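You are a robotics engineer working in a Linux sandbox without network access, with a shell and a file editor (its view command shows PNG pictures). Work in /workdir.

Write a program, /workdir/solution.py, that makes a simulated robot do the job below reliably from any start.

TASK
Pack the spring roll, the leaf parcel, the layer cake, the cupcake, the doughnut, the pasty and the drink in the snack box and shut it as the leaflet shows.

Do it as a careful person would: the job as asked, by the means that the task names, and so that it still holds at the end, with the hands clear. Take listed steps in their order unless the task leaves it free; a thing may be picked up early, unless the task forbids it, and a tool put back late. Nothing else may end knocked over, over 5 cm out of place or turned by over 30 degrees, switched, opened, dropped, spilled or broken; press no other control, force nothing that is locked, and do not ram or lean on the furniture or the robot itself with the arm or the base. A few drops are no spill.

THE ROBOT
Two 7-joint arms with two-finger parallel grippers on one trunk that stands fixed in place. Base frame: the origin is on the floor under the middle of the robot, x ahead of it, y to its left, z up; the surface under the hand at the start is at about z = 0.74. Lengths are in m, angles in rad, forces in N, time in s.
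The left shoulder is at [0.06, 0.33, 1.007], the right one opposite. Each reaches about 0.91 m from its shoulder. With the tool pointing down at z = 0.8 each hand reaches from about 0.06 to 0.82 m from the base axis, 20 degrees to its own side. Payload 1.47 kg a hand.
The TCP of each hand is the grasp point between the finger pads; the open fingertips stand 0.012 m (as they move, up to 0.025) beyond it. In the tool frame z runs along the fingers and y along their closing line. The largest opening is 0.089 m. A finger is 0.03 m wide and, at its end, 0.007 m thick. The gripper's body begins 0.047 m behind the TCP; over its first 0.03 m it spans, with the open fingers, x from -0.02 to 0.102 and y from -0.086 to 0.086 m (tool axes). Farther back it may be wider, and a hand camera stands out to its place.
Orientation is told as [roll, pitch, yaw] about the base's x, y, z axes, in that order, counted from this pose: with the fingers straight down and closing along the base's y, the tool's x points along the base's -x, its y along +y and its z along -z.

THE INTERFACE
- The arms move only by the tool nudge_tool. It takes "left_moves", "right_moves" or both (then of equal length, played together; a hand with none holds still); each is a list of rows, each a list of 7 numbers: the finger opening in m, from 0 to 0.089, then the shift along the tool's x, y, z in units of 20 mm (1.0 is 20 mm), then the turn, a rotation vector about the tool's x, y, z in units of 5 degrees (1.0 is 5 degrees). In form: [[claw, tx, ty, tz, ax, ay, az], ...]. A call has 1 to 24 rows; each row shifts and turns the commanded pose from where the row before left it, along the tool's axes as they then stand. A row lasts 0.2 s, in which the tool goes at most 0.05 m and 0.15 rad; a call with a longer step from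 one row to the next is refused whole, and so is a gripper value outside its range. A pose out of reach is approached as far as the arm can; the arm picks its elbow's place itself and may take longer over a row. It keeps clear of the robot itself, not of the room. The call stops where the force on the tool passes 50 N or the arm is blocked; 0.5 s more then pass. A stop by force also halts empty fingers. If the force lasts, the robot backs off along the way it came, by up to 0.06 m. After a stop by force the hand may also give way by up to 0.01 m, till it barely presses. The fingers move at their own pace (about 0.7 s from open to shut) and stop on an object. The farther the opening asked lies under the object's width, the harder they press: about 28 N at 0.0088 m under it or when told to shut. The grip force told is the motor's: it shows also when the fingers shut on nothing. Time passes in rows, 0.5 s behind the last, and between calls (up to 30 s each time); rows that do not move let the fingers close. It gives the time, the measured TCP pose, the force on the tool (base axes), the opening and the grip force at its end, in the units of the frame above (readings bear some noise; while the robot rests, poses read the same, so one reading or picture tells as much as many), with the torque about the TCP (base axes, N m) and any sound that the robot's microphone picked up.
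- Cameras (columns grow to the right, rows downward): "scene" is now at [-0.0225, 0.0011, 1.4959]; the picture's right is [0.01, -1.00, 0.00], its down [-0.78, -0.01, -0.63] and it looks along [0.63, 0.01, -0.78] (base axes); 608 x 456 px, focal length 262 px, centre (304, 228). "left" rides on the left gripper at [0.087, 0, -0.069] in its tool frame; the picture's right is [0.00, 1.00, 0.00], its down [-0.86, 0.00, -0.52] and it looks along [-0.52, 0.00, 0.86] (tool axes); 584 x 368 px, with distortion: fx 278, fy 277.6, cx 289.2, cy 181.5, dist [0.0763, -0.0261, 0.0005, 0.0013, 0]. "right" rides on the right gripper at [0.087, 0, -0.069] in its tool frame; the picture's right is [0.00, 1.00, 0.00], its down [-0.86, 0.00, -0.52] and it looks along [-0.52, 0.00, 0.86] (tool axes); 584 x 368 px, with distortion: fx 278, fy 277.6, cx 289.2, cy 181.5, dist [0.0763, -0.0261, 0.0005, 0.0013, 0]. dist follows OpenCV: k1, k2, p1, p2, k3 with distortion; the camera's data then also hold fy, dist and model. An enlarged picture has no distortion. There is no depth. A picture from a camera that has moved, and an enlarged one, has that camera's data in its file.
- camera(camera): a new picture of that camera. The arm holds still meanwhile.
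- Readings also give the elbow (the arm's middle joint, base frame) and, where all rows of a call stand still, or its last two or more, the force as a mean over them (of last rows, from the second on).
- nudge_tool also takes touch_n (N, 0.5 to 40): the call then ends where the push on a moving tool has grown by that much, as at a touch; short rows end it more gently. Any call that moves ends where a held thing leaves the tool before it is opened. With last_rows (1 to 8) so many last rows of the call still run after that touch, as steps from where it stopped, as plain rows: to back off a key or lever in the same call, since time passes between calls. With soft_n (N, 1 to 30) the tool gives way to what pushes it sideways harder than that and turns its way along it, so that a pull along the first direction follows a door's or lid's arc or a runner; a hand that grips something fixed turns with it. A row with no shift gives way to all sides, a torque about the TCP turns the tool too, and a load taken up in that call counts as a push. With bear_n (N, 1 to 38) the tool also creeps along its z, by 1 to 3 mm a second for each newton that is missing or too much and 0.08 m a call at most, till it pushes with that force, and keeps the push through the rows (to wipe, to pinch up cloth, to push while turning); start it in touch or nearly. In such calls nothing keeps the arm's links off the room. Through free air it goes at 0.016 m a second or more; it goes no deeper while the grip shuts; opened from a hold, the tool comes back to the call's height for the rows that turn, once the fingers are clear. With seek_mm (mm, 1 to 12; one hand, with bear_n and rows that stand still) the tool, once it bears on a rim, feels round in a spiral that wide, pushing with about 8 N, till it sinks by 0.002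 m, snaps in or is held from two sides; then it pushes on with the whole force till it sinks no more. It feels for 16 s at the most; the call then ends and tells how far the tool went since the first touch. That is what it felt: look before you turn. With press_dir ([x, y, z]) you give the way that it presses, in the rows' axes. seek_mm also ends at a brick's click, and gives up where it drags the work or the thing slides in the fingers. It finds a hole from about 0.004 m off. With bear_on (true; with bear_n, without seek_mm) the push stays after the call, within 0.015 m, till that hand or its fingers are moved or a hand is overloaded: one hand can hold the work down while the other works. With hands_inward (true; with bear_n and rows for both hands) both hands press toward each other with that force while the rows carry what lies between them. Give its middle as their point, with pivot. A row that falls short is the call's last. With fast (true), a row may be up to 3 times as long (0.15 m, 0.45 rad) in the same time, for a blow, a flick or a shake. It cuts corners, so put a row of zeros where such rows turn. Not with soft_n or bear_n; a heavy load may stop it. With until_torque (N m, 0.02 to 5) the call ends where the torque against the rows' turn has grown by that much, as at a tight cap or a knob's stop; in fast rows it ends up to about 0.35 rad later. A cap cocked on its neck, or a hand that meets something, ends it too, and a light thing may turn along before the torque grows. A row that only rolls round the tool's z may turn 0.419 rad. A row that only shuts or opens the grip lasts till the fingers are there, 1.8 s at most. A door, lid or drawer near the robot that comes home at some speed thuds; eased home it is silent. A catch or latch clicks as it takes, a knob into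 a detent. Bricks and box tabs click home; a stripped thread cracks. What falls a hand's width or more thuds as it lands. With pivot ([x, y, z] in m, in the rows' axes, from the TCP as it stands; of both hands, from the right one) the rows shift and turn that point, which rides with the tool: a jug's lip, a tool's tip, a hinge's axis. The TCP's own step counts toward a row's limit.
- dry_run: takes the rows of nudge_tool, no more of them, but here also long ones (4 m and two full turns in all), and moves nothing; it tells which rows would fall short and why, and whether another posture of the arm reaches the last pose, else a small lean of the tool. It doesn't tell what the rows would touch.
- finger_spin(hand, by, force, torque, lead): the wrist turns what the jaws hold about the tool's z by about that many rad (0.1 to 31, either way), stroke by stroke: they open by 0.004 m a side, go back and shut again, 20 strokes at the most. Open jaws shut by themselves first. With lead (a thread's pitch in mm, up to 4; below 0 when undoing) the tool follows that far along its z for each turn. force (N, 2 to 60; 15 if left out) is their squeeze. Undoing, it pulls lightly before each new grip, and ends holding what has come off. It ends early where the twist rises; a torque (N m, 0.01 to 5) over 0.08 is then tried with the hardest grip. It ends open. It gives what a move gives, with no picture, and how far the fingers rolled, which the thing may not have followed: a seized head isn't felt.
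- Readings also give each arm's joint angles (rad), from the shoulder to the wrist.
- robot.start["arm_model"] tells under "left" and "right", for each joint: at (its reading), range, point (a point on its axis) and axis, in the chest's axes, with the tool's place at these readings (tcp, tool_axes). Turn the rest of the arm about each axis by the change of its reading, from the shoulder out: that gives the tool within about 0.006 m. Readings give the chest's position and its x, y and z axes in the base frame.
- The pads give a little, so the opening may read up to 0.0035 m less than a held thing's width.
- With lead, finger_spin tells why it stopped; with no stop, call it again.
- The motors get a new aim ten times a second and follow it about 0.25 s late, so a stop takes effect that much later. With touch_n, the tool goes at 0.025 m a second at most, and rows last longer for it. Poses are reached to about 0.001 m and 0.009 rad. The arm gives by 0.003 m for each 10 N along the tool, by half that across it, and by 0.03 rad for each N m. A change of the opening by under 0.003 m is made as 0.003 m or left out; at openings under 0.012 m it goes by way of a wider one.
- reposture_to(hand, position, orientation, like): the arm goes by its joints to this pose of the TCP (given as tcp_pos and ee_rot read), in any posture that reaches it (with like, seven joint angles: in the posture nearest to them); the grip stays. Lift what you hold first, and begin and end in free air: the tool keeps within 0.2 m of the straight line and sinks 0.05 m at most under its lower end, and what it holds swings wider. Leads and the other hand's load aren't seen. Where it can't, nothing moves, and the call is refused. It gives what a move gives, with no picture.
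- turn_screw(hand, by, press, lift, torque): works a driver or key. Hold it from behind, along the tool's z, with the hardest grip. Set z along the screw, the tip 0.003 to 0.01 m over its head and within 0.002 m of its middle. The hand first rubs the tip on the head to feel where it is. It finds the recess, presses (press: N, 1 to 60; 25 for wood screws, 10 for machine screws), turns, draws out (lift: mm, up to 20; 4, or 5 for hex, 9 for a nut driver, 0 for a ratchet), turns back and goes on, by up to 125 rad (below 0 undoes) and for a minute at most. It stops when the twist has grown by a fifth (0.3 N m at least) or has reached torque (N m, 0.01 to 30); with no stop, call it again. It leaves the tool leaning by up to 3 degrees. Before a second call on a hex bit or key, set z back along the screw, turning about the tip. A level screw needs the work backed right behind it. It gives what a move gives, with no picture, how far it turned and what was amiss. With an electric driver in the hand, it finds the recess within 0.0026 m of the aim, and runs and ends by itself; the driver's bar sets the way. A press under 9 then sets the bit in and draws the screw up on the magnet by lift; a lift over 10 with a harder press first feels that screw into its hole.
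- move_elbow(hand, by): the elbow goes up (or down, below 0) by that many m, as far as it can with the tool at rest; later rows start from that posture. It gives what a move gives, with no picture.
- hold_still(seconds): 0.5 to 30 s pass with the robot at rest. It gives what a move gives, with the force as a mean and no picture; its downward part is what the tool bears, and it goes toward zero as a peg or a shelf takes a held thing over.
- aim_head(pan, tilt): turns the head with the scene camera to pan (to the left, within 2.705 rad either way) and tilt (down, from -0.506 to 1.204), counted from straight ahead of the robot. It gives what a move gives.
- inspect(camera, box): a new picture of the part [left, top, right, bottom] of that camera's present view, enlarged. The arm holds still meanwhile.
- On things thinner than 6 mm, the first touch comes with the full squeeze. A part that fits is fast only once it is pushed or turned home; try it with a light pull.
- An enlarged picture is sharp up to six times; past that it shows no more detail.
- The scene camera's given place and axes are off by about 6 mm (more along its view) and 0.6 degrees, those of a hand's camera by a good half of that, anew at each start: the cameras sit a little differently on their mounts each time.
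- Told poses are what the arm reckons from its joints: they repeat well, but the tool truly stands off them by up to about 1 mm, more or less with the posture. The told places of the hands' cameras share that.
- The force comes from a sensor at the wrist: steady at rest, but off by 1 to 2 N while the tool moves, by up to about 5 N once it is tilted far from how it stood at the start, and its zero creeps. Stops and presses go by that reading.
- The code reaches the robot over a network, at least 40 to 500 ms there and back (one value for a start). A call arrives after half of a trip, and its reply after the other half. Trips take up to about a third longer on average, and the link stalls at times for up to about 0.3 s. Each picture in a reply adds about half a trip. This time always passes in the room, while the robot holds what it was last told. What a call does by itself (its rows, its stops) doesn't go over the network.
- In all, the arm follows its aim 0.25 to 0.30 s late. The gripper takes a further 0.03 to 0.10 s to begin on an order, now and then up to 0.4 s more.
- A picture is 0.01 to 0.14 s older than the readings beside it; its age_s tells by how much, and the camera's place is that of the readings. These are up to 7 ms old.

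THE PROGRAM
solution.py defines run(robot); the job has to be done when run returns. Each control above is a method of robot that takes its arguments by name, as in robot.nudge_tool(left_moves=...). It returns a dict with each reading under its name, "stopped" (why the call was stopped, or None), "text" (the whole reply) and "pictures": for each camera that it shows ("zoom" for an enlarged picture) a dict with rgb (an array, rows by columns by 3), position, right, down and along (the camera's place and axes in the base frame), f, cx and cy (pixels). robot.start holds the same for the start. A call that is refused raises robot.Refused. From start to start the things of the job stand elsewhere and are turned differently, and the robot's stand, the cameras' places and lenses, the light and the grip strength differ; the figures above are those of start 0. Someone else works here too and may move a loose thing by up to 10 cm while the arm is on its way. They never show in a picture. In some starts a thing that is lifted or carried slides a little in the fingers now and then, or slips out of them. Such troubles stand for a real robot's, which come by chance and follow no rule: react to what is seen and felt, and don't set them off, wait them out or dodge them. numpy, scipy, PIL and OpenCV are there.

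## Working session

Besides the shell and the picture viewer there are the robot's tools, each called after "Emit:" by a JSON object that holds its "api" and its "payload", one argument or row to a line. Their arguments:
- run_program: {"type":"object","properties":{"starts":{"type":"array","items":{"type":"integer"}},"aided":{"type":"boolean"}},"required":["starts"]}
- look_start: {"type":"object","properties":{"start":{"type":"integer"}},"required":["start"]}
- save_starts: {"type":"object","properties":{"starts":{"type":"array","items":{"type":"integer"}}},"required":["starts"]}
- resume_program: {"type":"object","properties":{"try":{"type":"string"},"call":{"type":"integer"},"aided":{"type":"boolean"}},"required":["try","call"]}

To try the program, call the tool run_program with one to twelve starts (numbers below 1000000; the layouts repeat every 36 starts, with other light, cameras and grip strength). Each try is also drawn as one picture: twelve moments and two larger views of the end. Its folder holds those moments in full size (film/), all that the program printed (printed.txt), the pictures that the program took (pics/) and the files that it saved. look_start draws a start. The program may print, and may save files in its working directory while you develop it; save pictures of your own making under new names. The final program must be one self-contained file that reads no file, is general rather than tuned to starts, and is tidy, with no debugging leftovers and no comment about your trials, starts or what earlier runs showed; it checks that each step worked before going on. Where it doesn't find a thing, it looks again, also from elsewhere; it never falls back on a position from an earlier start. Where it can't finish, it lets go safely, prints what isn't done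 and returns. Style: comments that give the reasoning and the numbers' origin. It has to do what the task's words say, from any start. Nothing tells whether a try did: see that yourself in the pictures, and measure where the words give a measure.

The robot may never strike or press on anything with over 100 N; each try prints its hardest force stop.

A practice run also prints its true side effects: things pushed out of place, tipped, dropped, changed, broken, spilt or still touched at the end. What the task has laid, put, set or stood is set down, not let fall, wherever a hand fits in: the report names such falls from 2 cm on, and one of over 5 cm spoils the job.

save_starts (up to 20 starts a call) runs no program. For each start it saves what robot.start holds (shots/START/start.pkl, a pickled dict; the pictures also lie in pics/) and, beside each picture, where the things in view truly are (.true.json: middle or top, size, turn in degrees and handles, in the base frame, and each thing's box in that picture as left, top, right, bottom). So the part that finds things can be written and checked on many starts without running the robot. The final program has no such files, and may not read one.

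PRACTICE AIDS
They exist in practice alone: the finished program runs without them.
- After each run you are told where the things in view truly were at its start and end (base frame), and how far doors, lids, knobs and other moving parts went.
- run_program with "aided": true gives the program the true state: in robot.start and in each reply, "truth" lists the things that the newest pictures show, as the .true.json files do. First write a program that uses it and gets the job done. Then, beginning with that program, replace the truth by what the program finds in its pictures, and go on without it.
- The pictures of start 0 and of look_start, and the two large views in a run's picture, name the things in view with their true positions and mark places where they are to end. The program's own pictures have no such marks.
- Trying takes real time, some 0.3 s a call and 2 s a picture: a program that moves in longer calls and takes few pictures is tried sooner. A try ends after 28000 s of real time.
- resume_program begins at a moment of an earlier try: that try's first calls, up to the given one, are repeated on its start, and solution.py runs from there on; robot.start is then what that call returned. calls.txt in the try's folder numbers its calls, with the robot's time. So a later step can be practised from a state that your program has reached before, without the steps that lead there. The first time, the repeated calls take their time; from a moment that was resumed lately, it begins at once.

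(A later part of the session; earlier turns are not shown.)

Emit:
{"api": "run_program", "payload": {
  "starts": [91,92,93,94,95]
}}

```text
start 91: the program ran to its end; ended at 705 s after 383 calls; force stops 0; side effects: none; picture: runs/070_start91/film.png
truly, at the start (base frame, m): spring roll middle [0.437, 0.1, 0.753], turned 122.0 degrees; snack box inside top [0.559, 0.01, 0.742], turned -90.0 degrees; leaf parcel middle [0.573, -0.289, 0.752], turned -22.0 degrees; cupcake middle [0.514, 0.218, 0.759], turned 178.0 degrees; pasty middle [0.853, 0.211, 0.75], turned -54.0 degrees; drink middle [0.642, 0.293, 0.76], turned -10.0 degrees; snack box middle [0.555, 0.01, 0.741], turned -90.0 degrees; snack box right lid wing middle [0.629, -0.115, 0.886], turned to 0.0 degrees (shut 90.0, open 0.0); snack box tuck flap middle [0.629, 0.01, 0.988], turned to 0.0 degrees (shut 90.0, open 0.0); snack box right wall top middle [0.555, -0.094, 0.811], turned to 90.0 degrees (shut 90.0, open 0.0); snack box right front ear middle [0.515, -0.094, 0.774], turned to 89.6 degrees (shut 90.0, open 0.0); snack box lid middle [0.629, 0.01, 0.883], turned to 0.0 degrees (shut 90.0, open 0.0); snack box right outer wall middle [0.555, -0.096, 0.776], turned to 89.6 degrees (shut 90.0, open 0.0); snack box right inner wall middle [0.555, -0.091, 0.776], turned to 90.0 degrees (shut 90.0, open 0.0); snack box front wall middle [0.481, 0.01, 0.776], turned to 90.0 degrees (shut 90.0, open 0.0); snack box back wall middle [0.629, 0.01, 0.776], turned to 90.0 degrees (shut 90.0, open 0.0)
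truly, at the end (base frame, m): spring roll middle [0.541, 0.083, 0.755], turned 3.0 degrees; doughnut middle [0.601, 0.036, 0.753], turned -118.0 degrees; pasty middle [0.534, 0.028, 0.752], turned -179.0 degrees; snack box middle [0.56, 0.009, 0.741], turned -90.0 degrees; short teal divider middle [0.485, 0.505, 0.768], turned -90.0 degrees; long white divider middle [0.525, 0.505, 0.768], turned -90.0 degrees; snack box left wall top middle [0.56, 0.113, 0.811], turned to 90.0 degrees (shut 90.0, open 0.0); divider rack middle [0.525, 0.505, 0.75], turned -90.0 degrees; snack box right wall top middle [0.561, -0.094, 0.811], turned to 90.4 degrees (shut 90.0, open 0.0); long white divider middle [0.565, 0.505, 0.768], turned -90.0 degrees; snack box left lid wing middle [0.558, 0.107, 0.783], turned to 88.6 degrees (shut 90.0, open 0.0); snack box left outer wall middle [0.56, 0.115, 0.776], turned to 89.6 degrees (shut 90.0, open 0.0); snack box left inner wall middle [0.56, 0.111, 0.776], turned to 90.0 degrees (shut 90.0, open 0.0); snack box front wall middle [0.486, 0.009, 0.776], turned to 89.2 degrees (shut 90.0, open 0.0); snack box tuck flap middle [0.488, 0.009, 0.776], turned to 89.7 degrees (shut 90.0, open 0.0); snack box lid middle [0.56, 0.009, 0.81], turned to 90.0 degrees (shut 90.0, open 0.0)
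truly, parts that move: snack box right lid wing turns from 90 (shut) to 0 (open) degrees: 0 at the start, 0 to 94.3 on the way, 88.7 at the end; snack box tuck flap turns from 90 (shut) to 0 (open) degrees: 0 at the start, 0 to 124.3 on the way, 89.7 at the end; snack box right wall top turns from 90 (shut) to 0 (open) degrees: 90 at the start, 90 to 90.6 on the way, 90.4 at the end; snack box right front ear turns from 90 (shut) to 0 (open) degrees: 89.6 at the start, 89.6 to 89.6 on the way, 89.6 at the end; snack box lid turns from 90 (shut) to 0 (open) degrees: 0 at the start, 0 to 90 on the way, 90 at the end; snack box right outer wall turns from 90 (shut) to 0 (open) degrees: 89.6 at the start, 89.6 to 89.7 on the way, 89.7 at the end; snack box right inner wall turns from 90 (shut) to 0 (open) degrees: 90 at the start, 89.6 to 90.1 on the way, 89.6 at the end; snack box front wall turns from 90 (shut) to 0 (open) degrees: 90 at the start, 89.2 to 90 on the way, 89.2 at the end
All seven are in the box, and it is shut.

start 92: the program ran to its end; ended at 596 s after 299 calls; force stops 0; side effects: none; picture: runs/070_start92/film.png
truly, at the start (base frame, m): spring roll middle [0.333, -0.242, 0.753], turned 37.0 degrees; snack box inside top [0.559, -0.04, 0.742], turned -90.0 degrees; leaf parcel middle [0.423, -0.042, 0.752], turned -108.0 degrees; layer cake middle [0.567, -0.356, 0.752], turned 65.0 degrees; doughnut middle [0.553, 0.156, 0.751], turned 3.0 degrees; pasty middle [0.506, 0.297, 0.75], turned -91.0 degrees; drink middle [0.67, 0.233, 0.76], turned -164.0 degrees; snack box middle [0.555, -0.04, 0.741], turned -90.0 degrees; snack box right lid wing middle [0.629, -0.164, 0.886], turned to 0.0 degrees (shut 90.0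, open 0.0); snack box right wall top middle [0.555, -0.144, 0.811], turned to 90.0 degrees (shut 90.0, open 0.0); snack box right outer wall middle [0.555, -0.146, 0.776], turned to 89.6 degrees (shut 90.0, open 0.0); snack box right inner wall middle [0.555, -0.141, 0.776], turned to 90.0 degrees (shut 90.0, open 0.0); snack box tuck flap middle [0.629, -0.04, 0.988], turned to 0.0 degrees (shut 90.0, open 0.0); snack box lid middle [0.629, -0.04, 0.883], turned to 0.0 degrees (shut 90.0, open 0.0); snack box left lid wing middle [0.628, 0.085, 0.886], turned to 0.0 degrees (shut 90.0, open 0.0); snack box front wall middle [0.482, -0.04, 0.776], turned to 90.0 degrees (shut 90.0, open 0.0)
truly, at the end (base frame, m): spring roll middle [0.538, 0.034, 0.755], turned -180.0 degrees; doughnut middle [0.598, -0.013, 0.753], turned -24.0 degrees; pasty middle [0.529, -0.022, 0.752], turned -180.0 degrees; snack box middle [0.557, -0.04, 0.741], turned -90.0 degrees; short teal divider middle [0.485, 0.455, 0.768], turned -90.0 degrees; long white divider middle [0.525, 0.455, 0.768], turned -90.0 degrees; snack box right front ear middle [0.517, -0.144, 0.775], turned to 89.6 degrees (shut 90.0, open 0.0); snack box right wall top middle [0.557, -0.144, 0.811], turned to 89.8 degrees (shut 90.0, open 0.0); divider rack middle [0.525, 0.455, 0.75], turned -90.0 degrees; long white divider middle [0.565, 0.455, 0.768], turned -90.0 degrees; snack box right lid wing middle [0.555, -0.138, 0.783], turned to 88.9 degrees (shut 90.0, open 0.0); snack box right outer wall middle [0.557, -0.146, 0.776], turned to 89.6 degrees (shut 90.0, open 0.0); snack box right inner wall middle [0.557, -0.141, 0.776], turned to 89.9 degrees (shut 90.0, open 0.0); snack box left wall top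 middle [0.556, 0.064, 0.811], turned to 90.0 degrees (shut 90.0, open 0.0); snack box front wall middle [0.483, -0.041, 0.776], turned to 89.2 degrees (shut 90.0, open 0.0); snack box tuck flap middle [0.485, -0.041, 0.777], turned to 89.9 degrees (shut 90.0, open 0.0)
truly, parts that move: snack box right lid wing turns from 90 (shut) to 0 (open) degrees: 0 at the start, -0.1 to 94.4 on the way, 88.9 at the end; snack box right wall top turns from 90 (shut) to 0 (open) degrees: 90 at the start, 89.7 to 90.1 on the way, 89.8 at the end; snack box right outer wall turns from 90 (shut) to 0 (open) degrees: 89.6 at the start, 89.6 to 89.7 on the way, 89.6 at the end; snack box right inner wall turns from 90 (shut) to 0 (open) degrees: 90 at the start, 89.9 to 90.3 on the way, 89.9 at the end; snack box tuck flap turns from 90 (shut) to 0 (open) degrees: 0 at the start, 0 to 128.7 on the way, 89.9 at the end; snack box lid turns from 90 (shut) to 0 (open) degrees: 0 at the start, 0 to 89.8 on the way, 89.8 at the end; snack box left lid wing turns from 90 (shut) to 0 (open) degrees: 0 at the start, 0 to 94.2 on the way, 88.7 at the end; snack box front wall turns from 90 (shut) to 0 (open) degrees: 90 at the start, 89.2 to 90 on the way, 89.2 at the end
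All seven are in the box, and it is shut.

start 93: the program ran to its end; ended at 626 s after 375 calls; force stops 0; side effects: none; picture: runs/070_start93/film.png
truly, at the start (base frame, m): spring roll middle [0.451, -0.117, 0.753], turned 139.0 degrees; snack box inside top [0.609, 0.06, 0.742], turned -90.0 degrees; layer cake middle [0.641, -0.3, 0.752], turned -4.0 degrees; cupcake middle [0.784, 0.405, 0.759], turned 85.0 degrees; doughnut middle [0.839, 0.185, 0.751], turned -33.0 degrees; pasty middle [0.687, 0.29, 0.75], turned -79.0 degrees; drink middle [0.573, 0.36, 0.76], turned -75.0 degrees; snack box middle [0.605, 0.06, 0.741], turned -90.0 degrees; snack box left lid wing middle [0.679, 0.185, 0.886], turned to 0.0 degrees (shut 90.0, open 0.0); snack box left wall top middle [0.605, 0.164, 0.811], turned to 90.0 degrees (shut 90.0, open 0.0); snack box left outer wall middle [0.605, 0.166, 0.776], turned to 89.6 degrees (shut 90.0, open 0.0); snack box left inner wall middle [0.605, 0.161, 0.776], turned to 90.0 degrees (shut 90.0, open 0.0); snack box tuck flap middle [0.679, 0.06, 0.988], turned to 0.0 degrees (shut 90.0, open 0.0); snack box right lid wing middle [0.679, -0.065, 0.886], turned to 0.0 degrees (shut 90.0, open 0.0); snack box right wall top middle [0.605, -0.044, 0.811], turned to 90.0 degrees (shut 90.0, open 0.0); snack box right front ear middle [0.565, -0.044, 0.774], turned to 89.6 degrees (shut 90.0, open 0.0)
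truly, at the end (base frame, m): spring roll middle [0.587, 0.131, 0.755], turned -179.0 degrees; snack box inside top [0.61, 0.058, 0.742], turned -91.0 degrees; doughnut middle [0.648, 0.085, 0.753], turned 145.0 degrees; pasty middle [0.58, 0.074, 0.752], turned 179.0 degrees; snack box middle [0.606, 0.058, 0.741], turned -91.0 degrees; snack box left wall top middle [0.608, 0.162, 0.811], turned to 90.0 degrees (shut 90.0, open 0.0); snack box left lid wing middle [0.605, 0.156, 0.783], turned to 88.6 degrees (shut 90.0, open 0.0); snack box left outer wall middle [0.608, 0.164, 0.776], turned to 89.6 degrees (shut 90.0, open 0.0); snack box left inner wall middle [0.608, 0.159, 0.776], turned to 90.0 degrees (shut 90.0, open 0.0); snack box front wall middle [0.532, 0.06, 0.776], turned to 89.2 degrees (shut 90.0, open 0.0); snack box tuck flap middle [0.534, 0.06, 0.776], turned to 89.7 degrees (shut 90.0, open 0.0); snack box lid middle [0.606, 0.058, 0.81], turned to 90.0 degrees (shut 90.0, open 0.0); divider rack middle [0.575, 0.555, 0.75], turned -90.0 degrees; snack box right wall top middle [0.604, -0.045, 0.811], turned to 89.8 degrees (shut 90.0, open 0.0); long white divider middle [0.615, 0.555, 0.768], turned -90.0 degrees
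truly, parts that move: snack box left lid wing turns from 90 (shut) to 0 (open) degrees: 0 at the start, -0.3 to 94.1 on the way, 88.6 at the end; snack box left wall top turns from 90 (shut) to 0 (open) degrees: 90 at the start, 89.9 to 90.2 on the way, 90 at the end; snack box left outer wall turns from 90 (shut) to 0 (open) degrees: 89.6 at the start, 89.6 to 89.9 on the way, 89.6 at the end; snack box left inner wall turns from 90 (shut) to 0 (open) degrees: 90 at the start, 89.9 to 90.2 on the way, 90 at the end; snack box tuck flap turns from 90 (shut) to 0 (open) degrees: 0 at the start, 0 to 127.9 on the way, 89.7 at the end; snack box right lid wing turns from 90 (shut) to 0 (open) degrees: 0 at the start, 0 to 94.3 on the way, 88.9 at the end; snack box right wall top turns from 90 (shut) to 0 (open) degrees: 90 at the start, 89.8 to 90.1 on the way, 89.8 at the end; snack box right front ear turns from 90 (shut) to 0 (open) degrees: 89.6 at the start, 89.6 to 89.6 on the way, 89.6 at the end
All seven are in the box, and it is shut.

start 94: the program ran to its end; ended at 645 s after 380 calls; force stops 0; side effects: none; picture: runs/070_start94/film.png
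truly, at the start (base frame, m): snack box inside top [0.559, -0.14, 0.742], turned -90.0 degrees; leaf parcel middle [0.461, -0.37, 0.752], turned -28.0 degrees; layer cake middle [0.586, -0.375, 0.752], turned -174.0 degrees; cupcake middle [0.483, 0.176, 0.759], turned -116.0 degrees; doughnut middle [0.743, 0.142, 0.751], turned 175.0 degrees; pasty middle [0.468, 0.024, 0.75], turned -144.0 degrees; drink middle [0.607, 0.051, 0.76], turned -114.0 degrees; snack box middle [0.555, -0.14, 0.741], turned -90.0 degrees; snack box tuck flap middle [0.629, -0.14, 0.988], turned to 0.0 degrees (shut 90.0, open 0.0); snack box left lid wing middle [0.629, -0.015, 0.886], turned to 0.0 degrees (shut 90.0, open 0.0); snack box left wall top middle [0.555, -0.036, 0.811], turned to 90.0 degrees (shut 90.0, open 0.0); snack box left front ear middle [0.515, -0.036, 0.774], turned to 89.6 degrees (shut 90.0, open 0.0); snack box left outer wall middle [0.555, -0.034, 0.776], turned to 89.6 degrees (shut 90.0, open 0.0); snack box left inner wall middle [0.555, -0.039, 0.776], turned to 90.0 degrees (shut 90.0, open 0.0); snack box right lid wing middle [0.629, -0.264, 0.886], turned to 0.0 degrees (shut 90.0, open 0.0); snack box lid middle [0.629, -0.14, 0.883], turned to 0.0 degrees (shut 90.0, open 0.0)
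truly, at the end (base frame, m): spring roll middle [0.541, -0.065, 0.755], turned -1.0 degrees; doughnut middle [0.597, -0.111, 0.753], turned 177.0 degrees; pasty middle [0.529, -0.119, 0.752], turned -180.0 degrees; snack box middle [0.557, -0.138, 0.741], turned -90.0 degrees; short teal divider middle [0.485, 0.355, 0.768], turned -90.0 degrees; long white divider middle [0.525, 0.355, 0.768], turned -90.0 degrees; snack box right front ear middle [0.516, -0.242, 0.775], turned to 89.6 degrees (shut 90.0, open 0.0); snack box right wall top middle [0.557, -0.242, 0.811], turned to 90.1 degrees (shut 90.0, open 0.0); divider rack middle [0.525, 0.355, 0.75], turned -90.0 degrees; long white divider middle [0.565, 0.355, 0.768], turned -90.0 degrees; snack box right lid wing middle [0.554, -0.236, 0.783], turned to 88.6 degrees (shut 90.0, open 0.0); snack box right outer wall middle [0.556, -0.244, 0.776], turned to 89.6 degrees (shut 90.0, open 0.0); snack box tuck flap middle [0.485, -0.138, 0.778], turned to 90.3 degrees (shut 90.0, open 0.0); snack box front wall middle [0.483, -0.138, 0.776], turned to 89.2 degrees (shut 90.0, open 0.0); snack box lid middle [0.556, -0.138, 0.81], turned to 89.3 degrees (shut 90.0, open 0.0); pink gift box middle [0.57, 0.58, 0.763], turned -90.0 degrees
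truly, parts that move: snack box tuck flap turns from 90 (shut) to 0 (open) degrees: 0 at the start, 0 to 125.3 on the way, 90.3 at the end; snack box left lid wing turns from 90 (shut) to 0 (open) degrees: 0 at the start, 0 to 94.5 on the way, 88.6 at the end; snack box left wall top turns from 90 (shut) to 0 (open) degrees: 90 at the start, 89.9 to 90.3 on the way, 90.2 at the end; snack box left front ear turns from 90 (shut) to 0 (open) degrees: 89.6 at the start, 89.6 to 89.7 on the way, 89.6 at the end; snack box left outer wall turns from 90 (shut) to 0 (open) degrees: 89.6 at the start, 89.6 to 89.8 on the way, 89.7 at the end; snack box left inner wall turns from 90 (shut) to 0 (open) degrees: 90 at the start, 89.8 to 90.1 on the way, 89.8 at the end; snack box right lid wing turns from 90 (shut) to 0 (open) degrees: 0 at the start, 0 to 94.5 on the way, 88.6 at the end; snack box lid turns from 90 (shut) to 0 (open) degrees: 0 at the start, -0.3 to 89.3 on the way, 89.3 at the end
The spring roll slipped out of the fingers and fell.
All seven are in the box, and it is shut.

start 95: the program ran to its end; ended at 667 s after 403 calls; force stops 0; side effects: none; picture: runs/070_start95/film.png
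truly, at the start (base frame, m): spring roll middle [0.545, -0.262, 0.753], turned -168.0 degrees; snack box inside top [0.609, -0.09, 0.742], turned -90.0 degrees; layer cake middle [0.445, -0.043, 0.752], turned -36.0 degrees; cupcake middle [0.618, 0.261, 0.759], turned 25.0 degrees; doughnut middle [0.636, 0.173, 0.751], turned 2.0 degrees; pasty middle [0.468, 0.166, 0.75], turned 70.0 degrees; drink middle [0.815, 0.105, 0.76], turned 123.0 degrees; snack box middle [0.605, -0.09, 0.741], turned -90.0 degrees; snack box tuck flap middle [0.679, -0.09, 0.988], turned to 0.0 degrees (shut 90.0, open 0.0); snack box right wall top middle [0.605, -0.194, 0.811], turned to 90.0 degrees (shut 90.0, open 0.0); snack box right lid wing middle [0.679, -0.214, 0.886], turned to 0.0 degrees (shut 90.0, open 0.0); snack box front wall middle [0.532, -0.09, 0.776], turned to 90.0 degrees (shut 90.0, open 0.0); snack box left lid wing middle [0.678, 0.035, 0.886], turned to 0.0 degrees (shut 90.0, open 0.0); snack box left wall top middle [0.605, 0.014, 0.811], turned to 90.0 degrees (shut 90.0, open 0.0); snack box lid middle [0.679, -0.09, 0.883], turned to 0.0 degrees (shut 90.0, open 0.0); snack box right inner wall middle [0.605, -0.191, 0.776], turned to 90.0 degrees (shut 90.0, open 0.0)
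truly, at the end (base frame, m): spring roll middle [0.388, 0.021, 0.755], turned 0.0 degrees; snack box inside top [0.409, -0.052, 0.742], turned -90.0 degrees; leaf parcel middle [0.439, -0.124, 0.754], turned 0.0 degrees; layer cake middle [0.369, -0.125, 0.754], turned -1.0 degrees; cupcake middle [0.449, -0.08, 0.761], turned -69.0 degrees; doughnut middle [0.447, -0.026, 0.753], turned -11.0 degrees; pasty middle [0.379, -0.034, 0.752], turned 0.0 degrees; drink middle [0.487, 0.39, 0.763], turned -42.0 degrees; snack box middle [0.405, -0.052, 0.741], turned -90.0 degrees; snack box right lid wing middle [0.479, -0.176, 0.886], turned to -0.0 degrees (shut 90.0, open 0.0); snack box tuck flap middle [0.479, -0.051, 0.988], turned to -0.0 degrees (shut 90.0, open 0.0); snack box right wall top middle [0.405, -0.155, 0.811], turned to 89.8 degrees (shut 90.0, open 0.0); snack box left lid wing middle [0.478, 0.073, 0.886], turned to -0.0 degrees (shut 90.0, open 0.0); snack box right outer wall middle [0.405, -0.158, 0.776], turned to 89.7 degrees (shut 90.0, open 0.0); snack box right inner wall middle [0.405, -0.153, 0.776], turned to 90.4 degrees (shut 90.0, open 0.0); short teal divider middle [0.535, 0.405, 0.768], turned -90.0 degrees
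truly, parts that move: snack box tuck flap turns from 90 (shut) to 0 (open) degrees: 0 at the start, 0 to 0 on the way, -0 at the end; snack box right wall top turns from 90 (shut) to 0 (open) degrees: 90 at the start, 89.8 to 90 on the way, 89.8 at the end; snack box right lid wing turns from 90 (shut) to 0 (open) degrees: 0 at the start, 0 to 0 on the way, -0 at the end; snack box front wall turns from 90 (shut) to 0 (open) degrees: 90 at the start, 90 to 90 on the way, 90 at the end; snack box left lid wing turns from 90 (shut) to 0 (open) degrees: 0 at the start, 0 to 0 on the way, -0 at the end; snack box left wall top turns from 90 (shut) to 0 (open) degrees: 90 at the start, 90 to 90.1 on the way, 90 at the end; snack box lid turns from 90 (shut) to 0 (open) degrees: 0 at the start, -0.2 to 0 on the way, -0.2 at the end; snack box right inner wall turns from 90 (shut) to 0 (open) degrees: 90 at the start, 90 to 90.5 on the way, 90.4 at the end
The spring roll slipped out of the fingers and fell.
The drink slipped out of the fingers and fell.
Stopped, as the drink can't be found. Not packed: drink. The box isn't shut.
```

View /workdir/runs/070_start95/film.png

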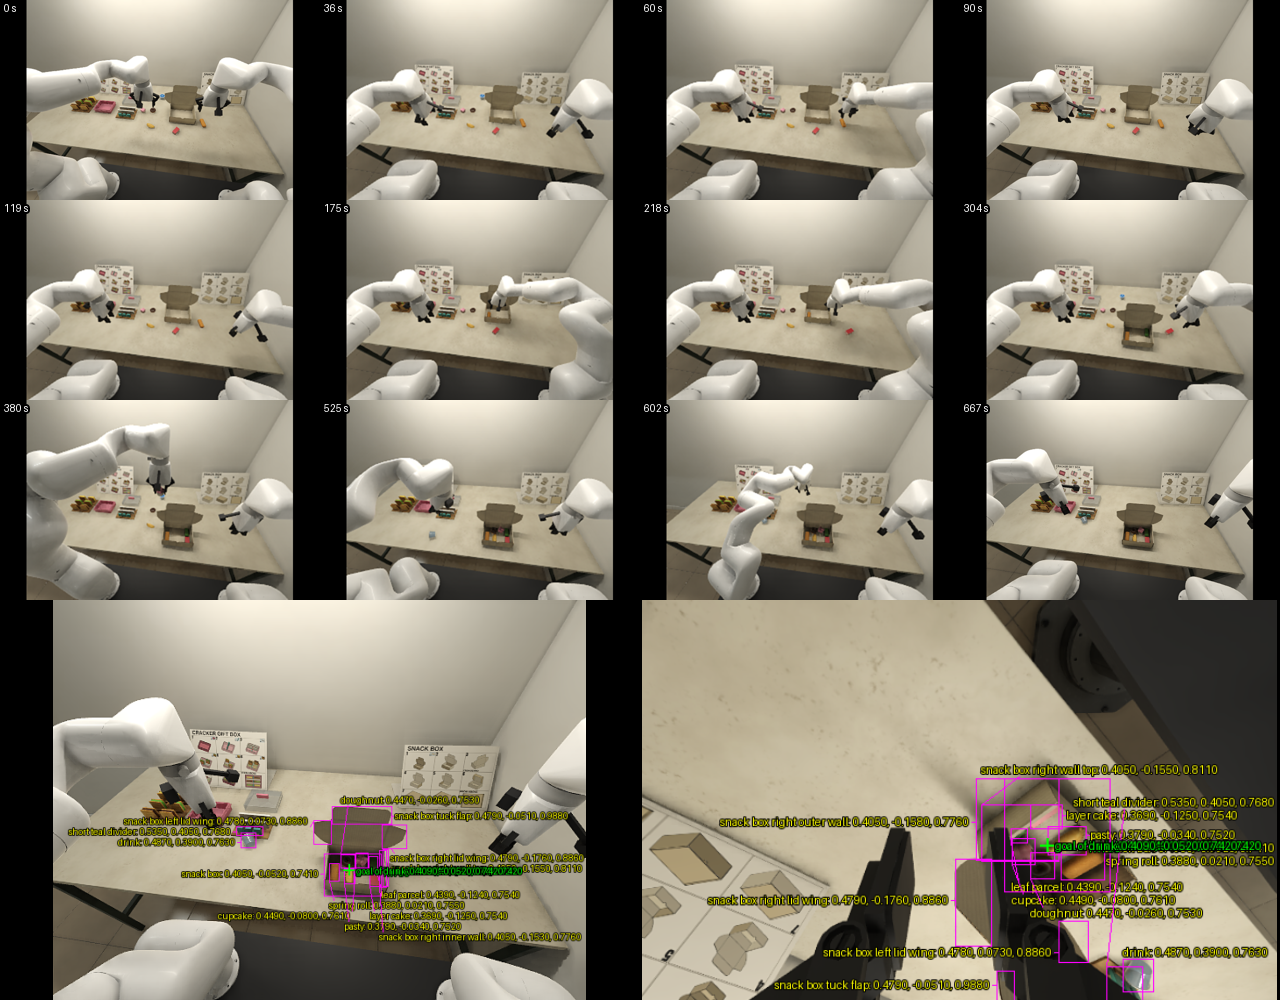

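```bash
cd /workdir/runs/070_start95; ls pics | grep png | tr '\n' ' '; awk '$2>455 && $2<520' calls.txt | tr '\n' ';'
```

```text
000_left.png 000_right.png 000_scene.png 004_right.png 008_right.png 010_left.png 014_scene.png 017_right.png 022_left.png 031_left.png 036_right.png 040_right.png 042_right.png 051_right.png 056_right.png 067_scene.png 070_left.png 074_right.png 078_right.png 080_right.png 084_right.png 088_right.png 090_right.png 098_right.png 102_right.png 109_right.png 117_right.png 122_right.png 125_right.png 127_right.png 135_right.png 139_right.png 146_right.png 149_right.png 157_right.png 163_right.png 166_right.png 168_right.png 176_right.png 181_right.png 187_right.png 195_right.png 204_right.png 210_right.png 213_right.png 215_right.png 223_right.png 228_right.png 234_right.png 242_right.png 249_left.png 252_left.png 254_left.png 262_left.png 267_left.png 273_left.png 281_left.png 286_left.png 289_left.png 291_left.png 301_left.png 306_left.png 313_left.png 320_left.png 325_left.png 329_left.png 331_left.png 338_left.png 341_left.png 348_left.png 352_left.png 355_left.png 357_left.png 364_left.png 369_left.png 379_scene.png 381_left.png 385_right.png 388_right.png 390_right.png 392_right.png 395_left.png 399_right.png 401_right.png 404_left.png 407_right.png 409_right.png 413_left.png 415_scene.png 417_left.png 420_right.png 423_right.png 426_right.png 429_left.png 432_right.png 435_right.png 438_left.png 275 456.6 s nudge_tool;276 459.0 s nudge_tool;277 459.8 s nudge_tool;278 461.2 s nudge_tool;279 461.3 s camera;280 464.5 s nudge_tool;281 466.1 s reposture_to;282 467.4 s reposture_to;283 468.9 s reposture_to;284 468.9 s camera;285 470.4 s nudge_tool;286 471.6 s nudge_tool;287 471.7 s camera;288 474.4 s nudge_tool;289 474.6 s camera;290 476.3 s nudge_tool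;291 477.1 s nudge_tool;292 478.2 s hold_still;293 479.3 s hold_still;294 480.3 s hold_still;295 481.5 s nudge_tool;296 481.6 s camera;297 485.0 s reposture_to;298 487.5 s reposture_to;299 487.5 s camera;300 489.8 s nudge_tool;301 493.8 s nudge_tool;302 495.6 s nudge_tool;303 496.7 s nudge_tool;304 498.1 s nudge_tool;305 498.1 s camera;306 501.4 s nudge_tool;307 503.5 s reposture_to;308 507.1 s reposture_to;309 507.2 s camera;310 508.7 s nudge_tool;311 509.9 s nudge_tool;312 509.9 s camera;313 512.8 s nudge_tool;314 512.9 s camera;315 514.5 s nudge_tool;316 515.9 s nudge_tool;317 517.0 s hold_still;318 518.0 s hold_still;319 519.1 s hold_still;
```

```bash
cd /workdir; ls; ls runs/070_start95; ls runs/070_start95/pics | tail -60; cat runs/070_start95/printed.txt
```

```text
dev
mont.py
pics
runs
shots
solution.py
start0
tab.py
tab2.py
tags.py
calls.txt
film
film.png
pics
printed.txt
solution.py
338_left.json
338_left.png
341_left.json
341_left.png
348_left.json
348_left.png
352_left.json
352_left.png
355_left.json
355_left.png
357_left.json
357_left.png
364_left.json
364_left.png
369_left.json
369_left.png
379_scene.json
379_scene.png
381_left.json
381_left.png
385_right.json
385_right.png
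388_right.json
388_right.png
390_right.json
390_right.png
392_right.json
392_right.png
395_left.json
395_left.png
399_right.json
399_right.png
401_right.json
401_right.png
404_left.json
404_left.png
407_right.json
407_right.png
409_right.json
409_right.png
413_left.json
413_left.png
415_scene.json
415_scene.png
417_left.json
417_left.png
420_right.json
420_right.png
423_right.json
423_right.png
426_right.json
426_right.png
429_left.json
429_left.png
432_right.json
432_right.png
435_right.json
435_right.png
438_left.json
438_left.png
The spring roll slipped out of the fingers and fell.
The drink slipped out of the fingers and fell.
Stopped, as the drink can't be found. Not packed: drink. The box isn't shut.
```

```bash
cd /workdir/dev; cat p5_eyes.py
```

```text
FINGER_EDGES = outline(*both_sides(  # the open fingertips as the hand's camera sees them, in tool axes
    [(.016, .0514, -.001), (.016, .0514, .0105), (.016, .0464, .0105)], [(.013, .0444, .0105), (-.012, .0444, .0105)],
    [(-.014, .0444, .008), (-.014, .0444, -.025)]), spacing=.0015)


def camera_mount(picture):
    """How a hand's camera sits off its told pose, from where it sees its own open fingers."""
    view = View(picture)
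    edges = apply(inverse(CAMERA), FINGER_EDGES.reshape(-1, 3)).reshape(-1, 2, 3)
    return inverse(fit_edges(view, edges, view.told, [.012, .012, .012, 0, 0, .001], .002, .0001)[0]) @ view.told


def fit_box(view, guess, slabs):
    """The open box's pose within a centimetre of the guess, and its score; None if too little of it is in view."""
    there = Scene(guess)
    middles = apply(guess, SHARP_EDGES.mean(1))
    pieces = SHARP_EDGES[view.shows(middles[None], there.tray() + there.lid() + slabs, short=.015)[0]]
    if len(pieces) >= 50:  # fewer, and they may all run one way
        return fit_edges(view, pieces, guess, [.009, .009, 0, 0, 0, .05], .003, stay=.6 / len(pieces) / .004 ** 2)


class Eyes:
    """Takes the pictures, and keeps the scene up to date with them."""

    def __init__(self, rig):
        self.rig, pictures = rig, rig.now["pictures"]
        self.mount = {"scene": np.eye(4), **{hand: camera_mount(pictures[hand]) for hand in HANDS}}
        self.scene = Scene(self.first_sight(View(pictures["scene"])))
        top = apply(self.scene.bench, np.dstack([*np.mgrid[-.34:.3:.005, -.5:.38:.005], np.zeros((128, 176))]))
        views = {camera: View(pictures[camera], mount) for camera, mount in self.mount.items()}
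        self.table = {camera: np.median(view.sample(tints(view), top)[view.shows(top, [])], 0)
                      for camera, view in views.items()}
        for camera, view in views.items():
            self.read(camera, view)

    def view(self, camera):
        return View(self.rig.call("camera", camera=camera)["pictures"][camera], self.mount[camera])

    def first_sight(self, view):
        """Seeks the box all over the table in front; if it doesn't show, the hands rise and part."""
        for spread in (.3, .4, None):
            box, score = fit_edges(view, BOX_EDGES, shift(.56, 0, TABLE), [.2, .26, 0, 0, 0, .15], .012)
            if score > .32:  # the box gives about 0.5, anything else 0.2
                return box
            if spread is None:
                raise Stuck("the box can't be found")
            for hand in HANDS:
                self.rig.glide(hand, shift(*self.rig.aim[hand][:2, 3], 1.1) @ DOWN)
                self.rig.glide(hand, shift(.35, SIDE[hand] * spread, 1.1) @ DOWN)
            view = self.view("scene")

    def robot_slabs(self, camera):
        """The parts of the robot that may stand in this camera's view."""
        slabs = []
        for hand in HANDS:
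            tool, gap = self.rig.pose(hand), self.rig.gap[hand]
            slabs += finger_slabs(tool, gap)
            if hand != camera:
                centres, radii = self.rig.arm[hand].shape(self.rig.joints(hand), hand_balls(gap)[-6:])
                slabs += [slab(shift(*c), [-r] * 3, [r] * 3, r) for c, r in zip(centres, radii * 1.1)]
        return slabs

    @staticmethod
    def differs(view, old, new):
        """Whether a new sighting says more than the old. A camera errs by up to 3 % of its distance, and by 2 cm
        where it looks down by less than 30 degrees."""
        distance, height = apart(view.pose, new), (view.pose - new)[2, 3]
        return apart(old, new) >= max(.04 * (distance - .25), .025 * (height < distance / 2))

    def find_box(self, view, hiding):
        """Tells whether the picture agrees with where the box is now taken to be."""
        scene, hiding = self.scene, hiding + self.scene.food_slabs()
        here = fit_box(view, scene.box, hiding)
        if here is None:
            return True
        away = fit_box(view, fit_edges(view, BOX_EDGES, scene.box, [.12, .12, 0, 0, 0, .15], .012, .003)[0], hiding)
        box, score = away if away and away[1] > here[1] + .08 else here
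        if score > .42 and self.differs(view, scene.box, box):
            scene.move_box(box)
        return score > .35

    def find_leaflet(self, camera):
        view = self.view(camera)
        pose, score = fit_edges(view, LEAFLET_EDGES, self.scene.bench @ shift(.19, -.33), [.09, .11, 0, 0, 0, .22], .012)
        print('leaflet', (inverse(self.scene.bench) @ pose)[:2, 3].round(3), round(heading(pose) / DEG, 1), round(score, 2))  #D
        if score > .2:
            self.scene.leaflet = pose
        self.read(camera, view)

    def resting(self, x, y):
        """A pose on the table, or on the box's floor."""
        u, v = (inverse(self.scene.box) @ [x, y, 0, 1])[:2]
        return shift(x, y, TABLE + FLOOR * (abs(u) < BACK and abs(v) < .1))

    def patches(self, view, masks, name, rest):
        """Poses under the three largest patches of the food's colour that could be it, by their size and place."""
        food, mask = FOODS[name], colour_of(view, masks, name, rest)
        _, _, stats, centres = cv2.connectedComponentsWithStats(np.uint8(mask))
        points = view.on_level(centres, TABLE + colour_hull(name, rest)[:, 2].mean())
        size = stats[:, cv2.CC_STAT_AREA] * np.square(points - view.pose[:3, 3]).sum(1) / view.K[0, 0] ** 2
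        u, v, _ = apply(inverse(self.scene.bench), points).T
        likely = (size > .15 * food.length * food.width) & (u > -.36) & (u < .45) & (v > -.56) & (v < .4)
        return [self.resting(*points[i, :2]) for i in np.argsort(-size) if i > 0 and likely[i]][:3]

    def seek(self, view, masks, name, slabs):
        """Sightings of the food on each patch of its colour, in each way that it may lie."""
        old = self.scene.foods.get(name)
        for rest in rests(name)[:None if name in self.scene.lost else 1]:
            level = upright(rest) or upside_down(rest)
            turns = [0] if looks_round(name, rest) else np.array([0, 45, -45, 90] if level else [0, 35, -35, 70, -70]) * DEG
            for place in self.patches(view, masks, name, rest):
                if old is not None and apart(old, place) > .14:  # no one moves it by more than 0.1
                    continue
                # On its side, its coloured end has to face the camera. Where both ways fit, upright is likelier.
                facing = (view.pose - place)[:3, 3] / apart(view.pose, place) * (-1 if shows_dough(name, rest) else 1)
                yaw = np.arctan2(facing[0], -facing[1]) if not level else 0 if old is None else heading(old)
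                # A missing food may lie just where another is taken to be; the better match then tells.
                hiding = [block for block in slabs if old is not None or apart(block[0], place) > .025]
                sight = fit_food(view, masks, name, place @ turn(z=yaw) @ rest, hiding, turns)
                if level or facing @ sight.pose[:3, 2] > .3:
                    yield sight._replace(match=sight.match - .03 * (not upright(rest)))

    def read(self, camera, view, held=None):
        """Books what the picture shows; gives the names of the foods in it. The one in the hand is left out."""
        scene, hiding = self.scene, self.robot_slabs(camera)
        if not any(scene.folds) and not self.find_box(view, hiding) and camera != "scene":
            self.find_box(self.view("scene"), self.robot_slabs("scene"))
        hiding += scene.room()[2:] + scene.tray() + scene.lid()
        masks, seen, clear_sights = colour_masks(view, self.table[camera]), set(), []
        for name in (name for name in LOOKS if name != held):
            old, slabs = scene.foods.get(name), hiding + scene.food_slabs(name)
            sights = [] if old is None else [fit_food(view, masks, name, old, slabs)]
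            if sights and sights[0].match > .6 and sights[0].share > .25 and apart(old, sights[0].pose) < .01:
                seen.add(name)
            else:
                sights = list(self.seek(view, masks, name, slabs))
            for sight in sights: self.log(name, 'old' if name in seen else 'new', sight, view)  #D
            # A food matches its outline by 0.8 or more unless it is far off; glow and shadow by 0.65 at most.
            clear_sights += [(name, sight) for sight in sights if sight.match > .72 and sight.share > .6]
        booked = {}
        for name, sight in sorted(clear_sights, key=lambda item: -item[1].match):
            if name not in booked and all(apart(sight.pose, pose) > .022 for pose in booked.values()):
                booked[name] = sight.pose
                if name not in scene.foods or self.differs(view, scene.foods[name], sight.pose):
                    scene.foods[name] = sight.pose
        for name in set(scene.foods) - set(booked) - {held}:
            if any(apart(scene.foods[name], pose) < .015 for pose in booked.values()):  # no two fit there
                print('   displaced', name)  #D
                scene.forget(name)
        return (seen | set(booked)) & set(scene.foods)

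    def look(self, camera):
        return self.read(camera, self.view(camera))

    def sag(self, hand, name, pose):
        """How far the food has slid down in the fingers; None if it has left them. pose: the tool's, in its axes."""
        view, held, drops = self.view(hand), self.rig.aim[hand] @ inverse(pose), np.arange(16) * .002
        masks, fingers = colour_masks(view, self.table[hand]), finger_slabs(self.rig.aim[hand], self.rig.gap[hand])
        matches = [fit_food(view, masks, name, shift(z=-drop) @ held, fingers, ()).match for drop in drops]
        self.matches = matches  #D
        # Where the picture leaves it open, the lesser slide counts; where it shows nothing, the fingers' force.
        drop = drops[np.argmax(matches - 2 * drops)] if max(matches) > .5 else 0.0
        if (max(matches) <= .5 or drop > .016) and self.rig.empty(hand):
            self.scene.forget(name)
            self.read(hand, view)
            return None
        self.scene.foods[name] = shift(z=-drop) @ held
        self.read(hand, view, name)
        return drop

    def sees_shut(self, hand):
        view = self.view(hand)
        self.scene.move_box(fit_edges(view, np.concatenate(SHUT_SIGNS), self.scene.box, [.04, .02, 0, 0, 0, .08], .004)[0])
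        print('shut', *['%.2f' % edge_score(view, sign, self.scene.box[None], .001)[0] for sign in SHUT_SIGNS])  #D
        return min(edge_score(view, sign, self.scene.box[None], .001)[0] for sign in SHUT_SIGNS) > .35

    def log(self, *a): pass  #D
```

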